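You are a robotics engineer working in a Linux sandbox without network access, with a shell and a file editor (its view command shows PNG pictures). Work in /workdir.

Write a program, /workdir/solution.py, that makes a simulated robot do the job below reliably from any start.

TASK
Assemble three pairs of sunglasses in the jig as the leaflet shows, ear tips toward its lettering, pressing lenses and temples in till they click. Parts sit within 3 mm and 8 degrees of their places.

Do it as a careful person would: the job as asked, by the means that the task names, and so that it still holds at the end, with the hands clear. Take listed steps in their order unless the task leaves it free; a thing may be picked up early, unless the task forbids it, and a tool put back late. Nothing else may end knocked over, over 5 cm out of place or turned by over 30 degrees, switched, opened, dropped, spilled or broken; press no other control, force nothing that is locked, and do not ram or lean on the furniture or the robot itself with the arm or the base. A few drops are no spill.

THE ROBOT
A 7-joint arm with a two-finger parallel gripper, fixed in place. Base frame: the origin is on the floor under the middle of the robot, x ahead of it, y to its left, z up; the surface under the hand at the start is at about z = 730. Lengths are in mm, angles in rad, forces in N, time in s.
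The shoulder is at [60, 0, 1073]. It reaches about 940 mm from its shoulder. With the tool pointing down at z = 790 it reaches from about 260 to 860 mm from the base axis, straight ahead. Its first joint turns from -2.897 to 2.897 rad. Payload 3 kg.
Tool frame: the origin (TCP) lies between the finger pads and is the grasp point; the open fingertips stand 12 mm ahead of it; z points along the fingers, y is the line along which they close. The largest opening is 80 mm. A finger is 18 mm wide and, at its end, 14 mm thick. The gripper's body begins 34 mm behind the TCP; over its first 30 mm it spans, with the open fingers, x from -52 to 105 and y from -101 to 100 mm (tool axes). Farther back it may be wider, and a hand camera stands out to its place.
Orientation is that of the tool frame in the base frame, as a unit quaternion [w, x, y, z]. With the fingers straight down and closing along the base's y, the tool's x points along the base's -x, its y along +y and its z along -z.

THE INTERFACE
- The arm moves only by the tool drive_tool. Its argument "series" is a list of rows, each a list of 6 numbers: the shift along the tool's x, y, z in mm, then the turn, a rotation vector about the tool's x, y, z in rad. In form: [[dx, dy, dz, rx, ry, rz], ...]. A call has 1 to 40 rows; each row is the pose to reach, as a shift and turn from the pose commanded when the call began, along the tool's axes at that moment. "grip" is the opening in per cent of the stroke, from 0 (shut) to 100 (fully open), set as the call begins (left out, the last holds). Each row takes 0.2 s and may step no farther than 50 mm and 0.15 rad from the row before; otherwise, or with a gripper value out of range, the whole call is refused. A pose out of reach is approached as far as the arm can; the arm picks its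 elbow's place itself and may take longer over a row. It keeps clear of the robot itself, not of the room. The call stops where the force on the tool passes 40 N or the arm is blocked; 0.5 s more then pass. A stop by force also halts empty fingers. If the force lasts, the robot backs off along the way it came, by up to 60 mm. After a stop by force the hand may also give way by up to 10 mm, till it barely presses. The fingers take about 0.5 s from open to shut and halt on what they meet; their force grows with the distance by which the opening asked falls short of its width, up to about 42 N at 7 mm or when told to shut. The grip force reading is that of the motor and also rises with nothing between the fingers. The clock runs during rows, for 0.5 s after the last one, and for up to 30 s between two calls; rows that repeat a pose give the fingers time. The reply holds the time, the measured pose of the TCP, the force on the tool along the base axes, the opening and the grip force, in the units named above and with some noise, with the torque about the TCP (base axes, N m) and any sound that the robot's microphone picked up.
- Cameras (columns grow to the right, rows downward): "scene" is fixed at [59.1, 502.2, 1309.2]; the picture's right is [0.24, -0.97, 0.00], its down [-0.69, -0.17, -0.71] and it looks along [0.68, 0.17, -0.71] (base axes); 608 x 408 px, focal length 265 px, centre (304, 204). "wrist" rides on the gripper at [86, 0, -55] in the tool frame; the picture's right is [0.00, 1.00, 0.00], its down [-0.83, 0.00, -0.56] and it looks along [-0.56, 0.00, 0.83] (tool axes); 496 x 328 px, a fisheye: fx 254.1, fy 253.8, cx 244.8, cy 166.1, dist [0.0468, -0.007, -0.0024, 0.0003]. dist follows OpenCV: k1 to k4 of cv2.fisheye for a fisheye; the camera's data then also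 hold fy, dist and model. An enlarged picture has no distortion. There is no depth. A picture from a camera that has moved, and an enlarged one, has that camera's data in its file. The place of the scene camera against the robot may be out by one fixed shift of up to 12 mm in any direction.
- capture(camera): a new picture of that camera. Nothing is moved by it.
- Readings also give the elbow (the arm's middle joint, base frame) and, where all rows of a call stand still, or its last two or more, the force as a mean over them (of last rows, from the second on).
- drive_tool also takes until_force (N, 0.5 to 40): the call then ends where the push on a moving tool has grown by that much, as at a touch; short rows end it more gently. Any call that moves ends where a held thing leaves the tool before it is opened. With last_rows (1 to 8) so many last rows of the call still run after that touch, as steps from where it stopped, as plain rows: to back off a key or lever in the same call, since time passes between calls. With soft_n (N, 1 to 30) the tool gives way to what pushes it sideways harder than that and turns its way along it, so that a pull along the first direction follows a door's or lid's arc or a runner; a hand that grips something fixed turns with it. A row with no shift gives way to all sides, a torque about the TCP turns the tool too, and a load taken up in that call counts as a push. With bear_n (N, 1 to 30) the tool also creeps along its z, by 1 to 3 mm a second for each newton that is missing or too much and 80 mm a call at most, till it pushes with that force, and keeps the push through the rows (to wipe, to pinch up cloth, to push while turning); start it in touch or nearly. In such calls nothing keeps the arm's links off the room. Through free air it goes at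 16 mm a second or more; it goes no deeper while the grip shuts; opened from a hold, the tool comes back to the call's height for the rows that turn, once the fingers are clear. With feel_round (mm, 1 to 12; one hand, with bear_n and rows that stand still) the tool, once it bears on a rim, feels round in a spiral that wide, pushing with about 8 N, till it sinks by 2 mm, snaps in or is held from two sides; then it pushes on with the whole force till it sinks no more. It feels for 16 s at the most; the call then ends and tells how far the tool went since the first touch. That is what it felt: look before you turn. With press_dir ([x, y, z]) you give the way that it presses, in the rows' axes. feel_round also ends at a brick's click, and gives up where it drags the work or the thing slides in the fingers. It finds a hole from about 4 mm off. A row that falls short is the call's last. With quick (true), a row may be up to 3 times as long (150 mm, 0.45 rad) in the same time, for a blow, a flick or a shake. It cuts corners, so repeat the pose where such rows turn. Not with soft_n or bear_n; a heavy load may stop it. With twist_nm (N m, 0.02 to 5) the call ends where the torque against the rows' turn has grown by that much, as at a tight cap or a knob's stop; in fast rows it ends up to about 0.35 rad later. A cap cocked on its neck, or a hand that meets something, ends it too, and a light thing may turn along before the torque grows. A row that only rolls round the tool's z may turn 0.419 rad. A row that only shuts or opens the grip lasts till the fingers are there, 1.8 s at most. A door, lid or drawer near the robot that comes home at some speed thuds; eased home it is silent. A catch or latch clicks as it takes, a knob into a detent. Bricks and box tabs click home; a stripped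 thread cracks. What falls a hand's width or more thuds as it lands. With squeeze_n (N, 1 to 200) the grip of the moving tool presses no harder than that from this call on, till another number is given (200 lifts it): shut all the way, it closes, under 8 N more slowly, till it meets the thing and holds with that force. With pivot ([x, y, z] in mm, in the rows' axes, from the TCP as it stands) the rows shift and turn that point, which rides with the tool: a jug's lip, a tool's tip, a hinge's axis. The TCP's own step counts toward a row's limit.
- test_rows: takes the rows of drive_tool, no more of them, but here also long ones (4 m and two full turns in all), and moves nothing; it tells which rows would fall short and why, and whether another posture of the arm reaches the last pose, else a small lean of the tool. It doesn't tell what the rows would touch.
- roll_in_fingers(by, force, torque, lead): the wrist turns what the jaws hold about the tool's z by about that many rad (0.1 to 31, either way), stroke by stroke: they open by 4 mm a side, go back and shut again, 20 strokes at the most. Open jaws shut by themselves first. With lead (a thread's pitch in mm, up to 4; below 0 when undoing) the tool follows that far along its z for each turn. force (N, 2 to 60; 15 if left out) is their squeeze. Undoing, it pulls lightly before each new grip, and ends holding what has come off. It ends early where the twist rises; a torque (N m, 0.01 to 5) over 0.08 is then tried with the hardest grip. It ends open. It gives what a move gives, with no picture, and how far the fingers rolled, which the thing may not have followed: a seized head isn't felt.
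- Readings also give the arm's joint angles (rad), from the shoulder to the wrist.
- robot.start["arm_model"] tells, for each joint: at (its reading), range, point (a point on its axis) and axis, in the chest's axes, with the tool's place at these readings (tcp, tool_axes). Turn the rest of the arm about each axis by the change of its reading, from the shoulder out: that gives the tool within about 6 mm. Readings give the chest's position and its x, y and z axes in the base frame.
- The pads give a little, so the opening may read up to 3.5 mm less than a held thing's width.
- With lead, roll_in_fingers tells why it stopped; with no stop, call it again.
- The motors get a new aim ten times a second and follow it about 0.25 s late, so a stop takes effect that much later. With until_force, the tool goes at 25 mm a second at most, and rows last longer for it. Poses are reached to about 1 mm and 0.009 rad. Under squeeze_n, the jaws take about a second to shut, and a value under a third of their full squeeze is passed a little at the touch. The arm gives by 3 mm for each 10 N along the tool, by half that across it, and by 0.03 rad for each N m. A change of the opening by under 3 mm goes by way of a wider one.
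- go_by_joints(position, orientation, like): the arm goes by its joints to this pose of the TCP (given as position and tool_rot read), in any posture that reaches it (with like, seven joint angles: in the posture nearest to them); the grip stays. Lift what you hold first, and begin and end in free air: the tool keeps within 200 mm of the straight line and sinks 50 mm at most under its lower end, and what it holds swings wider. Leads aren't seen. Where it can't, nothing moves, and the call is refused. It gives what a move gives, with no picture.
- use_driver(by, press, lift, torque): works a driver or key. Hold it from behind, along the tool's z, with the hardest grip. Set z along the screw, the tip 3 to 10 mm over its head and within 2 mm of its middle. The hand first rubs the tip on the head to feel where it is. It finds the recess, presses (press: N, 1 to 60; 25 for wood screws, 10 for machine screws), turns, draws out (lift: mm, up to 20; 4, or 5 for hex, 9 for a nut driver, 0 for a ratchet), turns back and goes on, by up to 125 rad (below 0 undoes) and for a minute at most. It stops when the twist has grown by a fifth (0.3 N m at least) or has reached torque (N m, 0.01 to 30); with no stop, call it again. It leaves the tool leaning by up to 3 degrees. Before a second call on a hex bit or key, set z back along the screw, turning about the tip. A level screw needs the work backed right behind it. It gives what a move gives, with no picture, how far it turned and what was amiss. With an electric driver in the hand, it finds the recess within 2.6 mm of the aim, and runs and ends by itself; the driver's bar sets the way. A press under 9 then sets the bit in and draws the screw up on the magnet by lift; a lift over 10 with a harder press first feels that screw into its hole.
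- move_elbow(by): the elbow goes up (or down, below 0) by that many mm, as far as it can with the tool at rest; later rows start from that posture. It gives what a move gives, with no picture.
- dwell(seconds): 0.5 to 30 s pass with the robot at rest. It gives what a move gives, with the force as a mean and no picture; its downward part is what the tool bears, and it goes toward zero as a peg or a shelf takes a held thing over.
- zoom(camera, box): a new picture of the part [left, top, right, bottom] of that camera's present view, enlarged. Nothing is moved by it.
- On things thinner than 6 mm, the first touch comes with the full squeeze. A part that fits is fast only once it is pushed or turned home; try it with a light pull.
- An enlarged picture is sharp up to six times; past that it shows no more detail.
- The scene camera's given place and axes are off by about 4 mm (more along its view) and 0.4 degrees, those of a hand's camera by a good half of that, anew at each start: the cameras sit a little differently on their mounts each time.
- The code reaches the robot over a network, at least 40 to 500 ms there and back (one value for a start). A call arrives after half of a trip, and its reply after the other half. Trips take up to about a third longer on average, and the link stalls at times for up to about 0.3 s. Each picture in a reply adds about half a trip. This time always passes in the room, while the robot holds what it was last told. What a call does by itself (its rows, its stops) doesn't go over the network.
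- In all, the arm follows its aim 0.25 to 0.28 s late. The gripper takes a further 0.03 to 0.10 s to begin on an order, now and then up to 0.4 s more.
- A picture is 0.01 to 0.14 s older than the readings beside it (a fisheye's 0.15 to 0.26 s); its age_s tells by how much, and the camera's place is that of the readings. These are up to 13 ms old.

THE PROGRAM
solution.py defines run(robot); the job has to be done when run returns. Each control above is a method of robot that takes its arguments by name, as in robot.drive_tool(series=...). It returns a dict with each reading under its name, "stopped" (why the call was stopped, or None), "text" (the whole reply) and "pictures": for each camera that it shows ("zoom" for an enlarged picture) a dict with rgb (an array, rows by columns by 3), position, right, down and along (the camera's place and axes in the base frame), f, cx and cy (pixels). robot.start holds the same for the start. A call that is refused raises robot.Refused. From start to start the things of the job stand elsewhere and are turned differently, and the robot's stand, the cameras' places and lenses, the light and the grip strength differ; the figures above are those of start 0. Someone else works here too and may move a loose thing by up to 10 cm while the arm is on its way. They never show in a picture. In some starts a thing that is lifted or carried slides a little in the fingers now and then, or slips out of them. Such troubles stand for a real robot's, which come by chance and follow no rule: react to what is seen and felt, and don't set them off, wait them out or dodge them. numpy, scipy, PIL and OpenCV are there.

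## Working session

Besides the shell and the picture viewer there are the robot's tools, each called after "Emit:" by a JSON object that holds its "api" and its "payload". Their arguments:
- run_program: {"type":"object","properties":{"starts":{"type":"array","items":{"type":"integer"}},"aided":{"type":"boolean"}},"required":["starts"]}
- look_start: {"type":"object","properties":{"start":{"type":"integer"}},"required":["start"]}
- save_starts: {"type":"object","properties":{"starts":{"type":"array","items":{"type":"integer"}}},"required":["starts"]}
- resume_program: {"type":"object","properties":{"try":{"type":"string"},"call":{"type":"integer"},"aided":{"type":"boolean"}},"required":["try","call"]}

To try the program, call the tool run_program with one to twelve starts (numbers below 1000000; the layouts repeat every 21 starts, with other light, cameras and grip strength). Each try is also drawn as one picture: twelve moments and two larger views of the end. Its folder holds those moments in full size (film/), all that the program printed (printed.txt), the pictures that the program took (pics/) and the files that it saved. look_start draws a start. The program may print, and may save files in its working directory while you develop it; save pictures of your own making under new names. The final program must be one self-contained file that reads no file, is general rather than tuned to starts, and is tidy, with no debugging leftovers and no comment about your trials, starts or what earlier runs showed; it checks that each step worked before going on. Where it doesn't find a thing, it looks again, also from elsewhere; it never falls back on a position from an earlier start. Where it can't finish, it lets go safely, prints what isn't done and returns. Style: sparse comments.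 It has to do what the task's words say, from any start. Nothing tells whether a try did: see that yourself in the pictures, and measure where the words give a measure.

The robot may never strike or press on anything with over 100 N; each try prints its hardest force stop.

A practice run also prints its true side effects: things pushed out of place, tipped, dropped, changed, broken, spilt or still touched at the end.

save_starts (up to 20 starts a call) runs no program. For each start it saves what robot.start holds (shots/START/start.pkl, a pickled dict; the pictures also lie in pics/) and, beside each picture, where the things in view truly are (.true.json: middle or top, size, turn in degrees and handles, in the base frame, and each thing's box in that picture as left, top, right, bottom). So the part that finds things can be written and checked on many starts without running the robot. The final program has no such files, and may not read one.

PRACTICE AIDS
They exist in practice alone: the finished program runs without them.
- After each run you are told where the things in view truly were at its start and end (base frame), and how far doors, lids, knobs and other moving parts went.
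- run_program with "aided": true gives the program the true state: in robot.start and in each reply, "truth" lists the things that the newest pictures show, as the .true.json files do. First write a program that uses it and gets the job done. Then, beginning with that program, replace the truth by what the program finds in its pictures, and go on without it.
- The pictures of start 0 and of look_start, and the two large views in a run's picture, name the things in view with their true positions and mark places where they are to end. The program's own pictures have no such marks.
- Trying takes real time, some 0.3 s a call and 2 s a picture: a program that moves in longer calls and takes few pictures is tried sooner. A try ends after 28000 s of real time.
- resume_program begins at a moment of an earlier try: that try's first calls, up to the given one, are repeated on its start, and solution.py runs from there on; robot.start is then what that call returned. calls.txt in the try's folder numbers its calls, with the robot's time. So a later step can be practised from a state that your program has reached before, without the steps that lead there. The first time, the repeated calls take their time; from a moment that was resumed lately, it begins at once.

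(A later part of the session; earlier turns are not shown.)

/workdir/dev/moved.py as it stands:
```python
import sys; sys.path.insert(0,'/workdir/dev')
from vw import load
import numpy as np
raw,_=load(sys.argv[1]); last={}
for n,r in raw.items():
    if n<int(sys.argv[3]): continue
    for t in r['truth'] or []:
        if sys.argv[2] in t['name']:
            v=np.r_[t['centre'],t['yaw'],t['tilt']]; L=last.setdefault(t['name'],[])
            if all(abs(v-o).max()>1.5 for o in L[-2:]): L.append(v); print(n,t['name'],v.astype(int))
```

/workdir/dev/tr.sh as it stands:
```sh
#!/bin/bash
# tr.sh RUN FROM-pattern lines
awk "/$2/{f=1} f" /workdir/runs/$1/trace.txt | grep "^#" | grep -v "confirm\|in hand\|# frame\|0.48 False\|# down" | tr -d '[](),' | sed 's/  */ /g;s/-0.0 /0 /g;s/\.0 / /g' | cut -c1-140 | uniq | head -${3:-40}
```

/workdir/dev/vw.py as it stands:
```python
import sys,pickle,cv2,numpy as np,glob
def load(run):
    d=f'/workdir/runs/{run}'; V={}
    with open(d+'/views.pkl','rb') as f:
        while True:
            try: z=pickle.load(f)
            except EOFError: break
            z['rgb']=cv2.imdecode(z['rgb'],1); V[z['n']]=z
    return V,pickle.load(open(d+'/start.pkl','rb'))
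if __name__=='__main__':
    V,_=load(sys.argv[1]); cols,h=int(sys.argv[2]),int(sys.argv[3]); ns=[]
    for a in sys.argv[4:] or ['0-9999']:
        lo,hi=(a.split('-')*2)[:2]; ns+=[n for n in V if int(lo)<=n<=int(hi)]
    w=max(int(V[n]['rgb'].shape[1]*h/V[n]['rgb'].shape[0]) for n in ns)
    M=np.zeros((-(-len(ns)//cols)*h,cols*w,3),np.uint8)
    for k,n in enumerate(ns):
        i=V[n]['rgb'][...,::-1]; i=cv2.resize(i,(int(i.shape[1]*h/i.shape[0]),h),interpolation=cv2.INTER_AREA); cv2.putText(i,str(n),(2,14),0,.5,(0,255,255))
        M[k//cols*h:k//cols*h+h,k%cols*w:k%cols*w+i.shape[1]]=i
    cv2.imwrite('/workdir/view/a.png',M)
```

Emit:
{"api": "run_program", "payload": {"starts": [31,36,39,27,21,28,38,26], "aided": true}}

```text
start 31: the program ran to its end; ended at 4910 s after 3118 calls; force stops 0; side effects: red lens0 is still touched; picture: runs/021_start31/film.png
truly, at the start (base frame, mm): black frame front middle [701.0, 220.0, 750.0], turned -167.0 degrees; red frame front middle [744.0, 17.0, 750.0], turned -106.0 degrees; blue frame front middle [652.0, 374.0, 748.0], turned -68.0 degrees; square sun lens middle [551.0, 434.0, 754.0], turned -89.0 degrees; square sun lens middle [555.0, 194.0, 754.0], turned -89.0 degrees; round sun lens middle [549.0, 514.0, 754.0], turned -89.0 degrees; round sun lens middle [554.0, 274.0, 754.0], turned -89.0 degrees; oval sun lens middle [552.0, 354.0, 754.0], turned -89.0 degrees; oval sun lens middle [557.0, 114.0, 754.0], turned -89.0 degrees; black temple middle [823.0, 255.0, 804.0], turned -90.0 degrees; black temple middle [823.0, 75.0, 804.0], turned -90.0 degrees; red temple middle [823.0, 375.0, 804.0], turned -90.0 degrees; red temple middle [823.0, 135.0, 804.0], turned -90.0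 degrees; blue temple middle [823.0, 315.0, 804.0], turned -90.0 degrees; blue temple middle [823.0, 195.0, 804.0], turned -90.0 degrees; lens board middle [553.0, 314.0, 741.0], turned -89.0 degrees
truly, at the end (base frame, mm): black frame front middle [660.0, 405.0, 748.0], turned -90.0 degrees; red frame front middle [655.0, 266.0, 748.0], turned -114.0 degrees; blue frame front middle [661.0, 45.0, 748.0], turned -90.0 degrees; square sun lens middle [660.0, 439.0, 746.0], turned -90.0 degrees; square sun lens middle [660.0, 370.0, 746.0], turned -90.0 degrees; round sun lens middle [660.0, 191.0, 760.0], turned -102.0 degrees; round sun lens middle [580.0, 269.0, 744.0], turned -104.0 degrees; oval sun lens middle [661.0, 80.0, 746.0], turned -90.0 degrees; oval sun lens middle [661.0, 11.0, 746.0], turned -90.0 degrees; black temple middle [658.0, 473.0, 817.0], turned -90.0 degrees; black temple middle [560.0, 324.0, 743.0], turned 0.0 degrees; red temple middle [836.0, 415.0, 804.0], turned -96.0 degrees; red temple middle [813.0, 176.0, 804.0], turned -96.0 degrees; blue temple middle [830.0, 355.0, 804.0], turned -96.0 degrees; blue temple middle [819.0, 236.0, 804.0], turned -96.0 degrees; beech batten middle [753.0, 208.0, 737.0], turned -91.0 degrees
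red frame front: practice drop
green lens: practice drop
green lens: the fingers met something
grey lens: it is not where it was
green lens: the fingers met something
green lens: the fingers met something
green lens: the fingers met something
black temple: practice drop
grey lens: the fingers shut on nothing
grey lens: it is not where it was
black temple: it is not where it was
black temple: it did not go into the hinge
grey lens: its frame front has moved
grey lens: its frame front has moved
grey lens: the fingers shut on nothing
grey lens: its frame front has moved
grey lens: its frame front has moved
aborted

start 36: the program ran to its end; ended at 1960 s after 1487 calls; force stops 1, the hardest at 40 N; side effects: none; picture: runs/021_start36/film.png
truly, at the start (base frame, mm): black frame front middle [757.0, 17.0, 750.0], turned -89.0 degrees; red frame front middle [648.0, -60.0, 748.0], turned -101.0 degrees; blue frame front middle [756.0, 429.0, 736.0], turned -69.0 degrees; square sun lens middle [553.0, 348.0, 754.0], turned -93.0 degrees; square sun lens middle [542.0, 108.0, 754.0], turned -93.0 degrees; round sun lens middle [557.0, 428.0, 754.0], turned -93.0 degrees; round sun lens middle [545.0, 188.0, 754.0], turned -93.0 degrees; oval sun lens middle [549.0, 268.0, 754.0], turned -93.0 degrees; oval sun lens middle [538.0, 28.0, 754.0], turned -93.0 degrees; black temple middle [816.0, 147.0, 804.0], turned -89.0 degrees; black temple middle [818.0, -33.0, 804.0], turned -89.0 degrees; red temple middle [814.0, 267.0, 804.0], turned -89.0 degrees; red temple middle [818.0, 27.0, 804.0], turned -89.0 degrees; blue temple middle [815.0, 207.0, 804.0], turned -89.0 degrees; blue temple middle [817.0, 87.0, 804.0], turned -89.0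 degrees; lens board middle [547.0, 228.0, 741.0], turned -93.0 degrees
truly, at the end (base frame, mm): black frame front middle [660.0, 305.0, 748.0], turned -90.0 degrees; red frame front middle [660.0, 125.0, 748.0], turned -90.0 degrees; blue frame front middle [660.0, -55.0, 748.0], turned -90.0 degrees; square sun lens middle [660.0, 339.0, 746.0], turned -89.0 degrees; square sun lens middle [660.0, 270.0, 746.0], turned -90.0 degrees; round sun lens middle [660.0, 159.0, 746.0], turned -3.0 degrees; round sun lens middle [660.0, 90.0, 746.0], turned -94.0 degrees; oval sun lens middle [660.0, -21.0, 746.0], turned -91.0 degrees; oval sun lens middle [660.0, -90.0, 746.0], turned -90.0 degrees; black temple middle [658.0, 373.0, 817.0], turned -90.0 degrees; black temple middle [659.0, 236.0, 817.0], turned -90.0 degrees; red temple middle [658.0, 193.0, 817.0], turned -90.0 degrees; red temple middle [658.0, 56.0, 817.0], turned -90.0 degrees; blue temple middle [658.0, 13.0, 817.0], turned -90.0 degrees; blue temple middle [658.0, -124.0, 817.0], turned -90.0 degrees; pink bottle middle [620.0, -280.0, 768.0], turned -81.0 degrees
red frame front: practice drop
blue frame front: it can't be made out in the fingers
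grey lens: practice drop
red temple: practice drop
red temple: practice drop
red temple: it did not click
All three pairs are assembled.

start 39: the program ran to its end; ended at 1341 s after 1121 calls; force stops 0; side effects: none; picture: runs/021_start39/film.png
truly, at the start (base frame, mm): black frame front middle [719.0, 134.0, 750.0], turned 80.0 degrees; red frame front middle [623.0, 30.0, 748.0], turned -84.0 degrees; blue frame front middle [666.0, 406.0, 748.0], turned -110.0 degrees; square sun lens middle [544.0, 385.0, 754.0], turned -92.0 degrees; square sun lens middle [536.0, 145.0, 754.0], turned -92.0 degrees; round sun lens middle [546.0, 465.0, 754.0], turned -92.0 degrees; round sun lens middle [539.0, 225.0, 754.0], turned -92.0 degrees; oval sun lens middle [541.0, 305.0, 754.0], turned -92.0 degrees; oval sun lens middle [533.0, 65.0, 754.0], turned -92.0 degrees; black temple middle [807.0, 230.0, 804.0], turned -90.0 degrees; black temple middle [807.0, 50.0, 804.0], turned -90.0 degrees; red temple middle [807.0, 350.0, 804.0], turned -90.0 degrees; red temple middle [807.0, 110.0, 804.0], turned -90.0 degrees; blue temple middle [807.0, 290.0, 804.0], turned -90.0 degrees; blue temple middle [807.0, 170.0, 804.0], turned -90.0 degrees; lens board middle [540.0, 265.0, 741.0], turned -92.0 degrees
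truly, at the end (base frame, mm): black frame front middle [660.0, 405.0, 748.0], turned -90.0 degrees; red frame front middle [660.0, 225.0, 748.0], turned -90.0 degrees; blue frame front middle [660.0, 45.0, 748.0], turned -90.0 degrees; square sun lens middle [660.0, 371.0, 746.0], turned -90.0 degrees; round sun lens middle [660.0, 260.0, 746.0], turned -93.0 degrees; round sun lens middle [660.0, 191.0, 746.0], turned -90.0 degrees; oval sun lens middle [660.0, 80.0, 746.0], turned -90.0 degrees; oval sun lens middle [660.0, 11.0, 746.0], turned -90.0 degrees; black temple middle [658.0, 474.0, 817.0], turned -91.0 degrees; black temple middle [658.0, 337.0, 817.0], turned -90.0 degrees; red temple middle [658.0, 294.0, 817.0], turned -90.0 degrees; red temple middle [658.0, 157.0, 817.0], turned -90.0 degrees; blue temple middle [659.0, 114.0, 817.0], turned -90.0 degrees; blue temple middle [658.0, -23.0, 817.0], turned -90.0 degrees; pink bottle middle [620.0, -180.0, 768.0], turned -81.0 degrees; green cap middle [570.0, -270.0, 742.0], turned 90.0 degrees
red frame front: practice drop
grey lens: practice drop
black temple: practice drop
black temple: it can't be made out in the fingers
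red temple: practice drop
All three pairs are assembled.

start 27: the program ran to its end; ended at 1967 s after 1539 calls; force stops 0; side effects: none; picture: runs/021_start27/film.png
truly, at the start (base frame, mm): black frame front middle [695.0, 170.0, 750.0], turned -37.0 degrees; red frame front middle [726.0, 2.0, 750.0], turned -104.0 degrees; blue frame front middle [694.0, 360.0, 750.0], turned -7.0 degrees; square sun lens middle [554.0, 431.0, 754.0], turned -97.0 degrees; square sun lens middle [524.0, 193.0, 754.0], turned -97.0 degrees; round sun lens middle [564.0, 511.0, 754.0], turned -97.0 degrees; round sun lens middle [534.0, 273.0, 754.0], turned -97.0 degrees; oval sun lens middle [544.0, 352.0, 754.0], turned -97.0 degrees; oval sun lens middle [514.0, 114.0, 754.0], turned -97.0 degrees; black temple middle [813.0, 229.0, 804.0], turned -87.0 degrees; black temple middle [823.0, 50.0, 804.0], turned -87.0 degrees; red temple middle [806.0, 349.0, 804.0], turned -87.0 degrees; red temple middle [820.0, 110.0, 804.0], turned -87.0 degrees; blue temple middle [809.0, 289.0, 804.0], turned -87.0 degrees; blue temple middle [816.0, 169.0, 804.0], turned -87.0 degrees; green bottle middle [580.0, -120.0, 768.0], turned -95.0 degrees
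truly, at the end (base frame, mm): black frame front middle [659.0, 406.0, 748.0], turned -90.0 degrees; red frame front middle [660.0, 225.0, 748.0], turned -90.0 degrees; blue frame front middle [660.0, 45.0, 748.0], turned -90.0 degrees; square sun lens middle [659.0, 440.0, 746.0], turned -90.0 degrees; square sun lens middle [659.0, 371.0, 746.0], turned -90.0 degrees; round sun lens middle [659.0, 259.0, 746.0], turned -95.0 degrees; round sun lens middle [660.0, 190.0, 746.0], turned -5.0 degrees; oval sun lens middle [660.0, 80.0, 746.0], turned -90.0 degrees; oval sun lens middle [660.0, 11.0, 746.0], turned 90.0 degrees; black temple middle [658.0, 474.0, 817.0], turned -90.0 degrees; black temple middle [658.0, 337.0, 817.0], turned -90.0 degrees; red temple middle [723.0, 245.0, 732.0], turned 144.0 degrees; red temple middle [658.0, 293.0, 817.0], turned -90.0 degrees; blue temple middle [658.0, 114.0, 817.0], turned -90.0 degrees; blue temple middle [658.0, -23.0, 817.0], turned -90.0 degrees; pink bottle middle [620.0, -180.0, 768.0], turned -81.0 degrees
red frame front: practice drop
grey lens: practice drop
red temple: practice drop
red temple: it is not where it was
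red temple: no way to grasp it
red temple: no way to grasp it
red temple: no way to grasp it
red temple: practice drop
red temple: no way to grasp it
red temple: no way to grasp it
red temple: no way to grasp it
Not fitted, or not seen in place: red temple

start 21: the program ran to its end; ended at 2481 s after 1933 calls; force stops 0; side effects: none; picture: runs/021_start21/film.png
truly, at the start (base frame, mm): black frame front middle [680.0, 454.0, 748.0], turned 130.0 degrees; red frame front middle [701.0, 49.0, 750.0], turned 162.0 degrees; blue frame front middle [453.0, 415.0, 736.0], turned -48.0 degrees; square sun lens middle [573.0, 346.0, 754.0], turned -89.0 degrees; square sun lens middle [575.0, 106.0, 754.0], turned -89.0 degrees; round sun lens middle [572.0, 426.0, 754.0], turned -89.0 degrees; round sun lens middle [574.0, 186.0, 754.0], turned -89.0 degrees; oval sun lens middle [574.0, 266.0, 754.0], turned -89.0 degrees; oval sun lens middle [576.0, 26.0, 754.0], turned -89.0 degrees; black temple middle [823.0, 255.0, 804.0], turned -90.0 degrees; black temple middle [823.0, 75.0, 804.0], turned -90.0 degrees; red temple middle [823.0, 375.0, 804.0], turned -90.0 degrees; red temple middle [823.0, 135.0, 804.0], turned -90.0 degrees; blue temple middle [823.0, 315.0, 804.0], turned -90.0 degrees; blue temple middle [823.0, 195.0, 804.0], turned -90.0 degrees; green bottle middle [580.0, -120.0, 768.0], turned -95.0 degrees
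truly, at the end (base frame, mm): black frame front middle [660.0, 405.0, 748.0], turned -90.0 degrees; red frame front middle [660.0, 225.0, 748.0], turned -90.0 degrees; blue frame front middle [660.0, 45.0, 748.0], turned -90.0 degrees; square sun lens middle [660.0, 440.0, 746.0], turned -90.0 degrees; square sun lens middle [660.0, 371.0, 746.0], turned -90.0 degrees; round sun lens middle [660.0, 260.0, 746.0], turned -89.0 degrees; round sun lens middle [660.0, 191.0, 746.0], turned -93.0 degrees; oval sun lens middle [660.0, 79.0, 746.0], turned -90.0 degrees; oval sun lens middle [660.0, 10.0, 746.0], turned -90.0 degrees; black temple middle [658.0, 474.0, 817.0], turned -90.0 degrees; black temple middle [658.0, 337.0, 817.0], turned -90.0 degrees; red temple middle [658.0, 294.0, 817.0], turned -90.0 degrees; red temple middle [658.0, 157.0, 817.0], turned -90.0 degrees; blue temple middle [658.0, -24.0, 817.0], turned -90.0 degrees; blue temple middle [659.0, 113.0, 817.0], turned -90.0 degrees; pink bottle middle [620.0, -180.0, 768.0], turned -81.0 degrees
red frame front: practice drop
grey lens: practice drop
grey lens: it did not click
red temple: practice drop
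blue temple: practice drop
blue temple: it is not where it was
blue temple: no way to grasp it
blue temple: the fingers met something
blue temple: it is not where it was
All three pairs are assembled.

start 28: the program ran to its end; ended at 1776 s after 1383 calls; force stops 0; side effects: none; picture: runs/021_start28/film.png
truly, at the start (base frame, mm): black frame front middle [748.0, 79.0, 750.0], turned -103.0 degrees; red frame front middle [661.0, -145.0, 748.0], turned -121.0 degrees; blue frame front middle [743.0, 287.0, 748.0], turned -111.0 degrees; square sun lens middle [513.0, 209.0, 754.0], turned -87.0 degrees; square sun lens middle [528.0, -31.0, 754.0], turned -87.0 degrees; round sun lens middle [509.0, 289.0, 754.0], turned -87.0 degrees; round sun lens middle [523.0, 49.0, 754.0], turned -87.0 degrees; oval sun lens middle [518.0, 129.0, 754.0], turned -87.0 degrees; oval sun lens middle [533.0, -110.0, 754.0], turned -87.0 degrees; black temple middle [826.0, 52.0, 804.0], turned -89.0 degrees; black temple middle [829.0, -128.0, 804.0], turned -89.0 degrees; red temple middle [824.0, 172.0, 804.0], turned -89.0 degrees; red temple middle [828.0, -68.0, 804.0], turned -89.0 degrees; blue temple middle [825.0, 112.0, 804.0], turned -89.0 degrees; blue temple middle [827.0, -8.0, 804.0], turned -89.0 degrees; lens board middle [521.0, 89.0, 741.0], turned -87.0 degrees
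truly, at the end (base frame, mm): black frame front middle [660.0, 205.0, 748.0], turned -90.0 degrees; red frame front middle [660.0, 25.0, 748.0], turned -90.0 degrees; blue frame front middle [660.0, -155.0, 748.0], turned -90.0 degrees; square sun lens middle [660.0, 239.0, 746.0], turned -90.0 degrees; square sun lens middle [660.0, 170.0, 746.0], turned -90.0 degrees; round sun lens middle [660.0, 60.0, 746.0], turned 3.0 degrees; round sun lens middle [660.0, -9.0, 746.0], turned -87.0 degrees; oval sun lens middle [660.0, -121.0, 746.0], turned -90.0 degrees; oval sun lens middle [660.0, -190.0, 746.0], turned -90.0 degrees; black temple middle [659.0, 273.0, 817.0], turned -90.0 degrees; black temple middle [658.0, 136.0, 817.0], turned -90.0 degrees; red temple middle [658.0, -43.0, 817.0], turned -90.0 degrees; red temple middle [658.0, 94.0, 817.0], turned -90.0 degrees; blue temple middle [658.0, -87.0, 817.0], turned -90.0 degrees; blue temple middle [658.0, -224.0, 817.0], turned -90.0 degrees; purple bottle middle [680.0, -315.0, 768.0], turned -74.0 degrees
black frame front: practice drop
blue frame front: the fingers met something
blue frame front: the fingers met something
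blue frame front: the fingers met something
grey lens: practice drop
black temple: practice drop
red temple: practice drop
All three pairs are assembled.

start 38: the program ran to its end; ended at 1559 s after 1278 calls; force stops 0; side effects: none; picture: runs/021_start38/film.png
truly, at the start (base frame, mm): black frame front middle [676.0, 211.0, 750.0], turned -5.0 degrees; red frame front middle [710.0, -9.0, 750.0], turned 131.0 degrees; blue frame front middle [699.0, 462.0, 747.0], turned -96.0 degrees; square sun lens middle [523.0, 403.0, 754.0], turned -91.0 degrees; square sun lens middle [518.0, 163.0, 754.0], turned -91.0 degrees; round sun lens middle [524.0, 483.0, 754.0], turned -91.0 degrees; round sun lens middle [520.0, 243.0, 754.0], turned -91.0 degrees; oval sun lens middle [521.0, 323.0, 754.0], turned -91.0 degrees; oval sun lens middle [517.0, 83.0, 754.0], turned -91.0 degrees; black temple middle [819.0, 276.0, 804.0], turned -92.0 degrees; black temple middle [812.0, 96.0, 804.0], turned -92.0 degrees; red temple middle [823.0, 396.0, 804.0], turned -92.0 degrees; red temple middle [814.0, 156.0, 804.0], turned -92.0 degrees; blue temple middle [821.0, 336.0, 804.0], turned -92.0 degrees; blue temple middle [817.0, 216.0, 804.0], turned -92.0 degrees; lens board middle [520.0, 283.0, 741.0], turned -91.0 degrees
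truly, at the end (base frame, mm): black frame front middle [660.0, 405.0, 748.0], turned -90.0 degrees; red frame front middle [660.0, 225.0, 748.0], turned -90.0 degrees; blue frame front middle [660.0, 45.0, 748.0], turned -90.0 degrees; square sun lens middle [660.0, 439.0, 746.0], turned 90.0 degrees; square sun lens middle [660.0, 370.0, 746.0], turned -90.0 degrees; round sun lens middle [660.0, 260.0, 746.0], turned -93.0 degrees; round sun lens middle [660.0, 191.0, 746.0], turned -93.0 degrees; oval sun lens middle [660.0, 79.0, 746.0], turned -90.0 degrees; oval sun lens middle [660.0, 10.0, 746.0], turned -90.0 degrees; black temple middle [658.0, 473.0, 817.0], turned -90.0 degrees; black temple middle [658.0, 336.0, 817.0], turned -90.0 degrees; red temple middle [658.0, 157.0, 817.0], turned -90.0 degrees; red temple middle [658.0, 294.0, 817.0], turned -90.0 degrees; blue temple middle [659.0, 113.0, 817.0], turned -90.0 degrees; blue temple middle [658.0, -24.0, 817.0], turned -90.0 degrees; pink bottle middle [620.0, -180.0, 768.0], turned -81.0 degrees
blue frame front: practice drop
green lens: practice drop
black temple: practice drop
blue temple: practice drop
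blue temple: it found no way there
All three pairs are assembled.

start 26: the program ran to its end; ended at 2877 s after 1845 calls; force stops 0; side effects: none; picture: runs/021_start26/film.png
truly, at the start (base frame, mm): black frame front middle [725.0, 178.0, 745.0], turned 96.0 degrees; red frame front middle [787.0, -82.0, 749.0], turned 5.0 degrees; blue frame front middle [756.0, 344.0, 750.0], turned -88.0 degrees; square sun lens middle [524.0, 265.0, 754.0], turned -96.0 degrees; square sun lens middle [501.0, 27.0, 754.0], turned -96.0 degrees; round sun lens middle [532.0, 345.0, 754.0], turned -96.0 degrees; round sun lens middle [509.0, 106.0, 754.0], turned -96.0 degrees; oval sun lens middle [517.0, 186.0, 754.0], turned -96.0 degrees; oval sun lens middle [493.0, -53.0, 754.0], turned -96.0 degrees; black temple middle [823.0, 205.0, 804.0], turned -90.0 degrees; black temple middle [823.0, 25.0, 804.0], turned -90.0 degrees; red temple middle [823.0, 325.0, 804.0], turned -90.0 degrees; red temple middle [823.0, 85.0, 804.0], turned -90.0 degrees; blue temple middle [823.0, 265.0, 804.0], turned -90.0 degrees; blue temple middle [823.0, 145.0, 804.0], turned -90.0 degrees; forked post middle [312.0, 642.0, 804.0], turned -90.0 degrees
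truly, at the end (base frame, mm): black frame front middle [660.0, 355.0, 748.0], turned -90.0 degrees; red frame front middle [660.0, 175.0, 748.0], turned -90.0 degrees; blue frame front middle [660.0, -5.0, 748.0], turned -90.0 degrees; square sun lens middle [660.0, 389.0, 746.0], turned -90.0 degrees; square sun lens middle [660.0, 320.0, 746.0], turned -90.0 degrees; round sun lens middle [660.0, 210.0, 746.0], turned -97.0 degrees; round sun lens middle [660.0, 141.0, 746.0], turned -94.0 degrees; oval sun lens middle [660.0, 30.0, 746.0], turned -90.0 degrees; oval sun lens middle [660.0, -39.0, 746.0], turned -90.0 degrees; black temple middle [658.0, 423.0, 817.0], turned -90.0 degrees; black temple middle [733.0, 294.0, 732.0], turned 165.0 degrees; red temple middle [720.0, 281.0, 732.0], turned 35.0 degrees; red temple middle [658.0, 244.0, 817.0], turned -90.0 degrees; blue temple middle [658.0, 64.0, 817.0], turned -90.0 degrees; blue temple middle [658.0, -73.0, 817.0], turned -90.0 degrees; pink bottle middle [620.0, -230.0, 768.0], turned -81.0 degrees
red frame front: practice drop
green lens: practice drop
black temple: practice drop
black temple: no way to grasp it
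black temple: no way to grasp it
black temple: no way to grasp it
black temple: no way to grasp it
red temple: practice drop
red temple: it is not where it was
red temple: no way to grasp it
red temple: no way to grasp it
red temple: no way to grasp it
black temple: no way to grasp it
black temple: no way to grasp it
black temple: no way to grasp it
red temple: no way to grasp it
red temple: no way to grasp it
aborted
```

```bash
cd /workdir; dev/tr.sh 021_start31 "INJECT green lens" 44 | cut -c3-110; python dev/moved.py 021_start31 "sun lens" 330 | awk '{k=$2$5$6$7$8} !s[k]++' | head -24
```

```text
INJECT green lens 585.3 243.5 820.2 -89.35 0.08 179.92
TROUBLE green lens practice drop
search green lens 0.48 593.75 238.94 744.7 78.79 0.31 3.26
search green lens 0.9 592.21 240.63 738.66 74.69 -0.14 24.75
plan green lens 1.54 0 0 13.2 -90 0 180 7. 24. 165. 424.11 344.84 730 89.99 0 0 False
locate 0.71 -0.33 0.11 -0.05 -0.01 0.04 -0.47
TROUBLE green lens the fingers met something
search grey lens 0.49 660.04 363.81 743.81 93.33 -2.3 -4.98
plan grey lens 0.07 0 0 13.2 180 0 180 0. -1. 90. 659.94 260 743.99 89.98 0 0 True
locate 0.98 -0.23 0.06 -0.01 -0.5 0.09 0.46
laid 0.94 -0.75 -0.32 1.64 -0.94 -0.7 -1.16
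pressed -0.35 -0.33 -0.41 0.16 0.16 0 1
plan grey lens 0.65 0 0 14.3 150 0 180 3. -5. 63. 659.95 190.44 743.99 119.98 0 0 True
locate 0.38 0.16 0.43 0 0.2 -0.09 0.0
TROUBLE grey lens it is not where it was
plan green lens 1.55 0 0 13.2 90 0 180 7. 24. -15. 424.11 344.84 730 89.99 0 0 False
locate 0.99 -0.01 0.56 -0.05 -0.02 0.01 0.39
TROUBLE green lens the fingers met something
plan green lens 2.08 0 0 13.2 -90 0 180 7. 24. 165. 424.11 344.84 730 89.99 0 0 False
locate 0.66 -0.36 0.32 -0.03 0.07 0.01 -0.19
TROUBLE green lens the fingers met something
plan green lens 1.95 0 0 13.2 90 0 180 7. 24. -15. 424.11 344.84 730 89.99 0 0 False
locate 1 -0.36 0.35 -0.02 -0.03 0.04 0.11
TROUBLE green lens the fingers met something
plan green lens 2.49 0 4.25 15.54 90 -20 -180 12. 43. -15. 424.11 344.84 730 89.99 0 0 False
locate 0.99 -0.27 0.34 -0.03 0.18 0.04 0.23
locate 1 0.02 -0.54 0 0.13 -0.01 -0.04
plan green lens 0.06 0 0 13.2 180 0 180 0. -0. 90. 660.38 369.85 743.99 89.97 0 0 True
locate 1 -0.23 -0.1 0.02 -0.02 -0.11 0.0
laid 0.93 0.27 0.1 1 0.01 -1.39 -0.27
pressed -0.68 -0.4 -0.41 0 -0.08 0.24 1
plan orange lens 0.08 0 0 13.2 180 0 180 -0. 1. 91. 660.53 79.51 743.99 89.91 0 0 True
locate 1 -0.17 0.35 -0.03 -0.4 0.21 -0.05
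laid 0.94 -0.42 -0.56 1.02 -0.33 -1.07 -0.15
pressed -0.54 -0.18 -0.51 0 0.16 -0.16 1
plan orange lens 0.04 0 0 13.2 0 0 180 -0. -1. -89. 660.13 10.36 743.99 89.85 0 0 True
locate 1 -0.1 0.31 0 -0.21 -0.09 0.03
laid 0.93 0.25 -0.25 1.17 -0.3 1.31 -0.72
pressed -0.14 0.22 -0.41 -0.08 0 0 1
plan black temple 0.11 0 -9 120 -90 15 -180 -4. -17. -5. 669.98 473.72 747.99 -89.99 0 0 True
locate 0.99 0.28 -0.02 -0.01 -0.01 0.01 0.06
pressed -0.33 0.4 1.1 0 0 0 1
plan black temple 0.12 0 -9 120 -90 15 -180 -4. -17. -5. 669.65 336.27 747.99 -90.02 0 0 True
locate 0.97 0.18 -0.01 -0.01 0 0.02 0.03
331 square sun lens [661 440 746 -90   0]
331 square sun lens [ 592  241  740 -105   25]
331 round sun lens [549 514 754 -89   0]
331 round sun lens [ 578  269  745 -102   36]
331 oval sun lens [552 354 754 -89   0]
331 oval sun lens [557 114 754 -89   0]
604 round sun lens [550 514 780 -89   0]
609 round sun lens [660 260 761 -88   0]
617 round sun lens [660 260 747 -87   0]
1243 square sun lens [ 592  241  765 -105   25]
1243 round sun lens [ 579  269  744 -104   35]
1253 square sun lens [424 345 732 -90   0]
1265 square sun lens [424 344 758 -89   0]
1270 square sun lens [660 370 760 -90   0]
1282 square sun lens [660 371 747 -90   0]
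1292 square sun lens [660 440 746 -90   0]
1298 oval sun lens [553 354 780 -89   0]
1303 oval sun lens [660  80 760 -90   0]
1315 oval sun lens [661  80 747 -90   0]
1333 oval sun lens [557 114 780 -89   0]
1339 oval sun lens [660  10 760 -90   0]
1340 oval sun lens [660  80 746 -90   0]
1347 oval sun lens [660  11 747 -90   0]
2129 round sun lens [662 259 792 -84   4]
```

```bash
cd /workdir; ls; wc -l src/*.py; cat dev/build.sh
```

```text
__pycache__
dev
pics
runs
shots
solution.py
src
start0
view
  167 src/a_geo.py
  260 src/b_vis.py
  168 src/c_arm.py
  393 src/d_parts.py
  357 src/e_job.py
 1345 total
#!/bin/bash
# build.sh dev [maxfail] | final
cd /workdir
if [ "$1" = final ]; then cat src/*.py | grep -v '# DEV' > solution.py; else (cat src/*.py; echo "MAXFAIL=${2:-99}"; cat $3 dev/hook.py) > solution.py; fi
python -m py_compile solution.py
```

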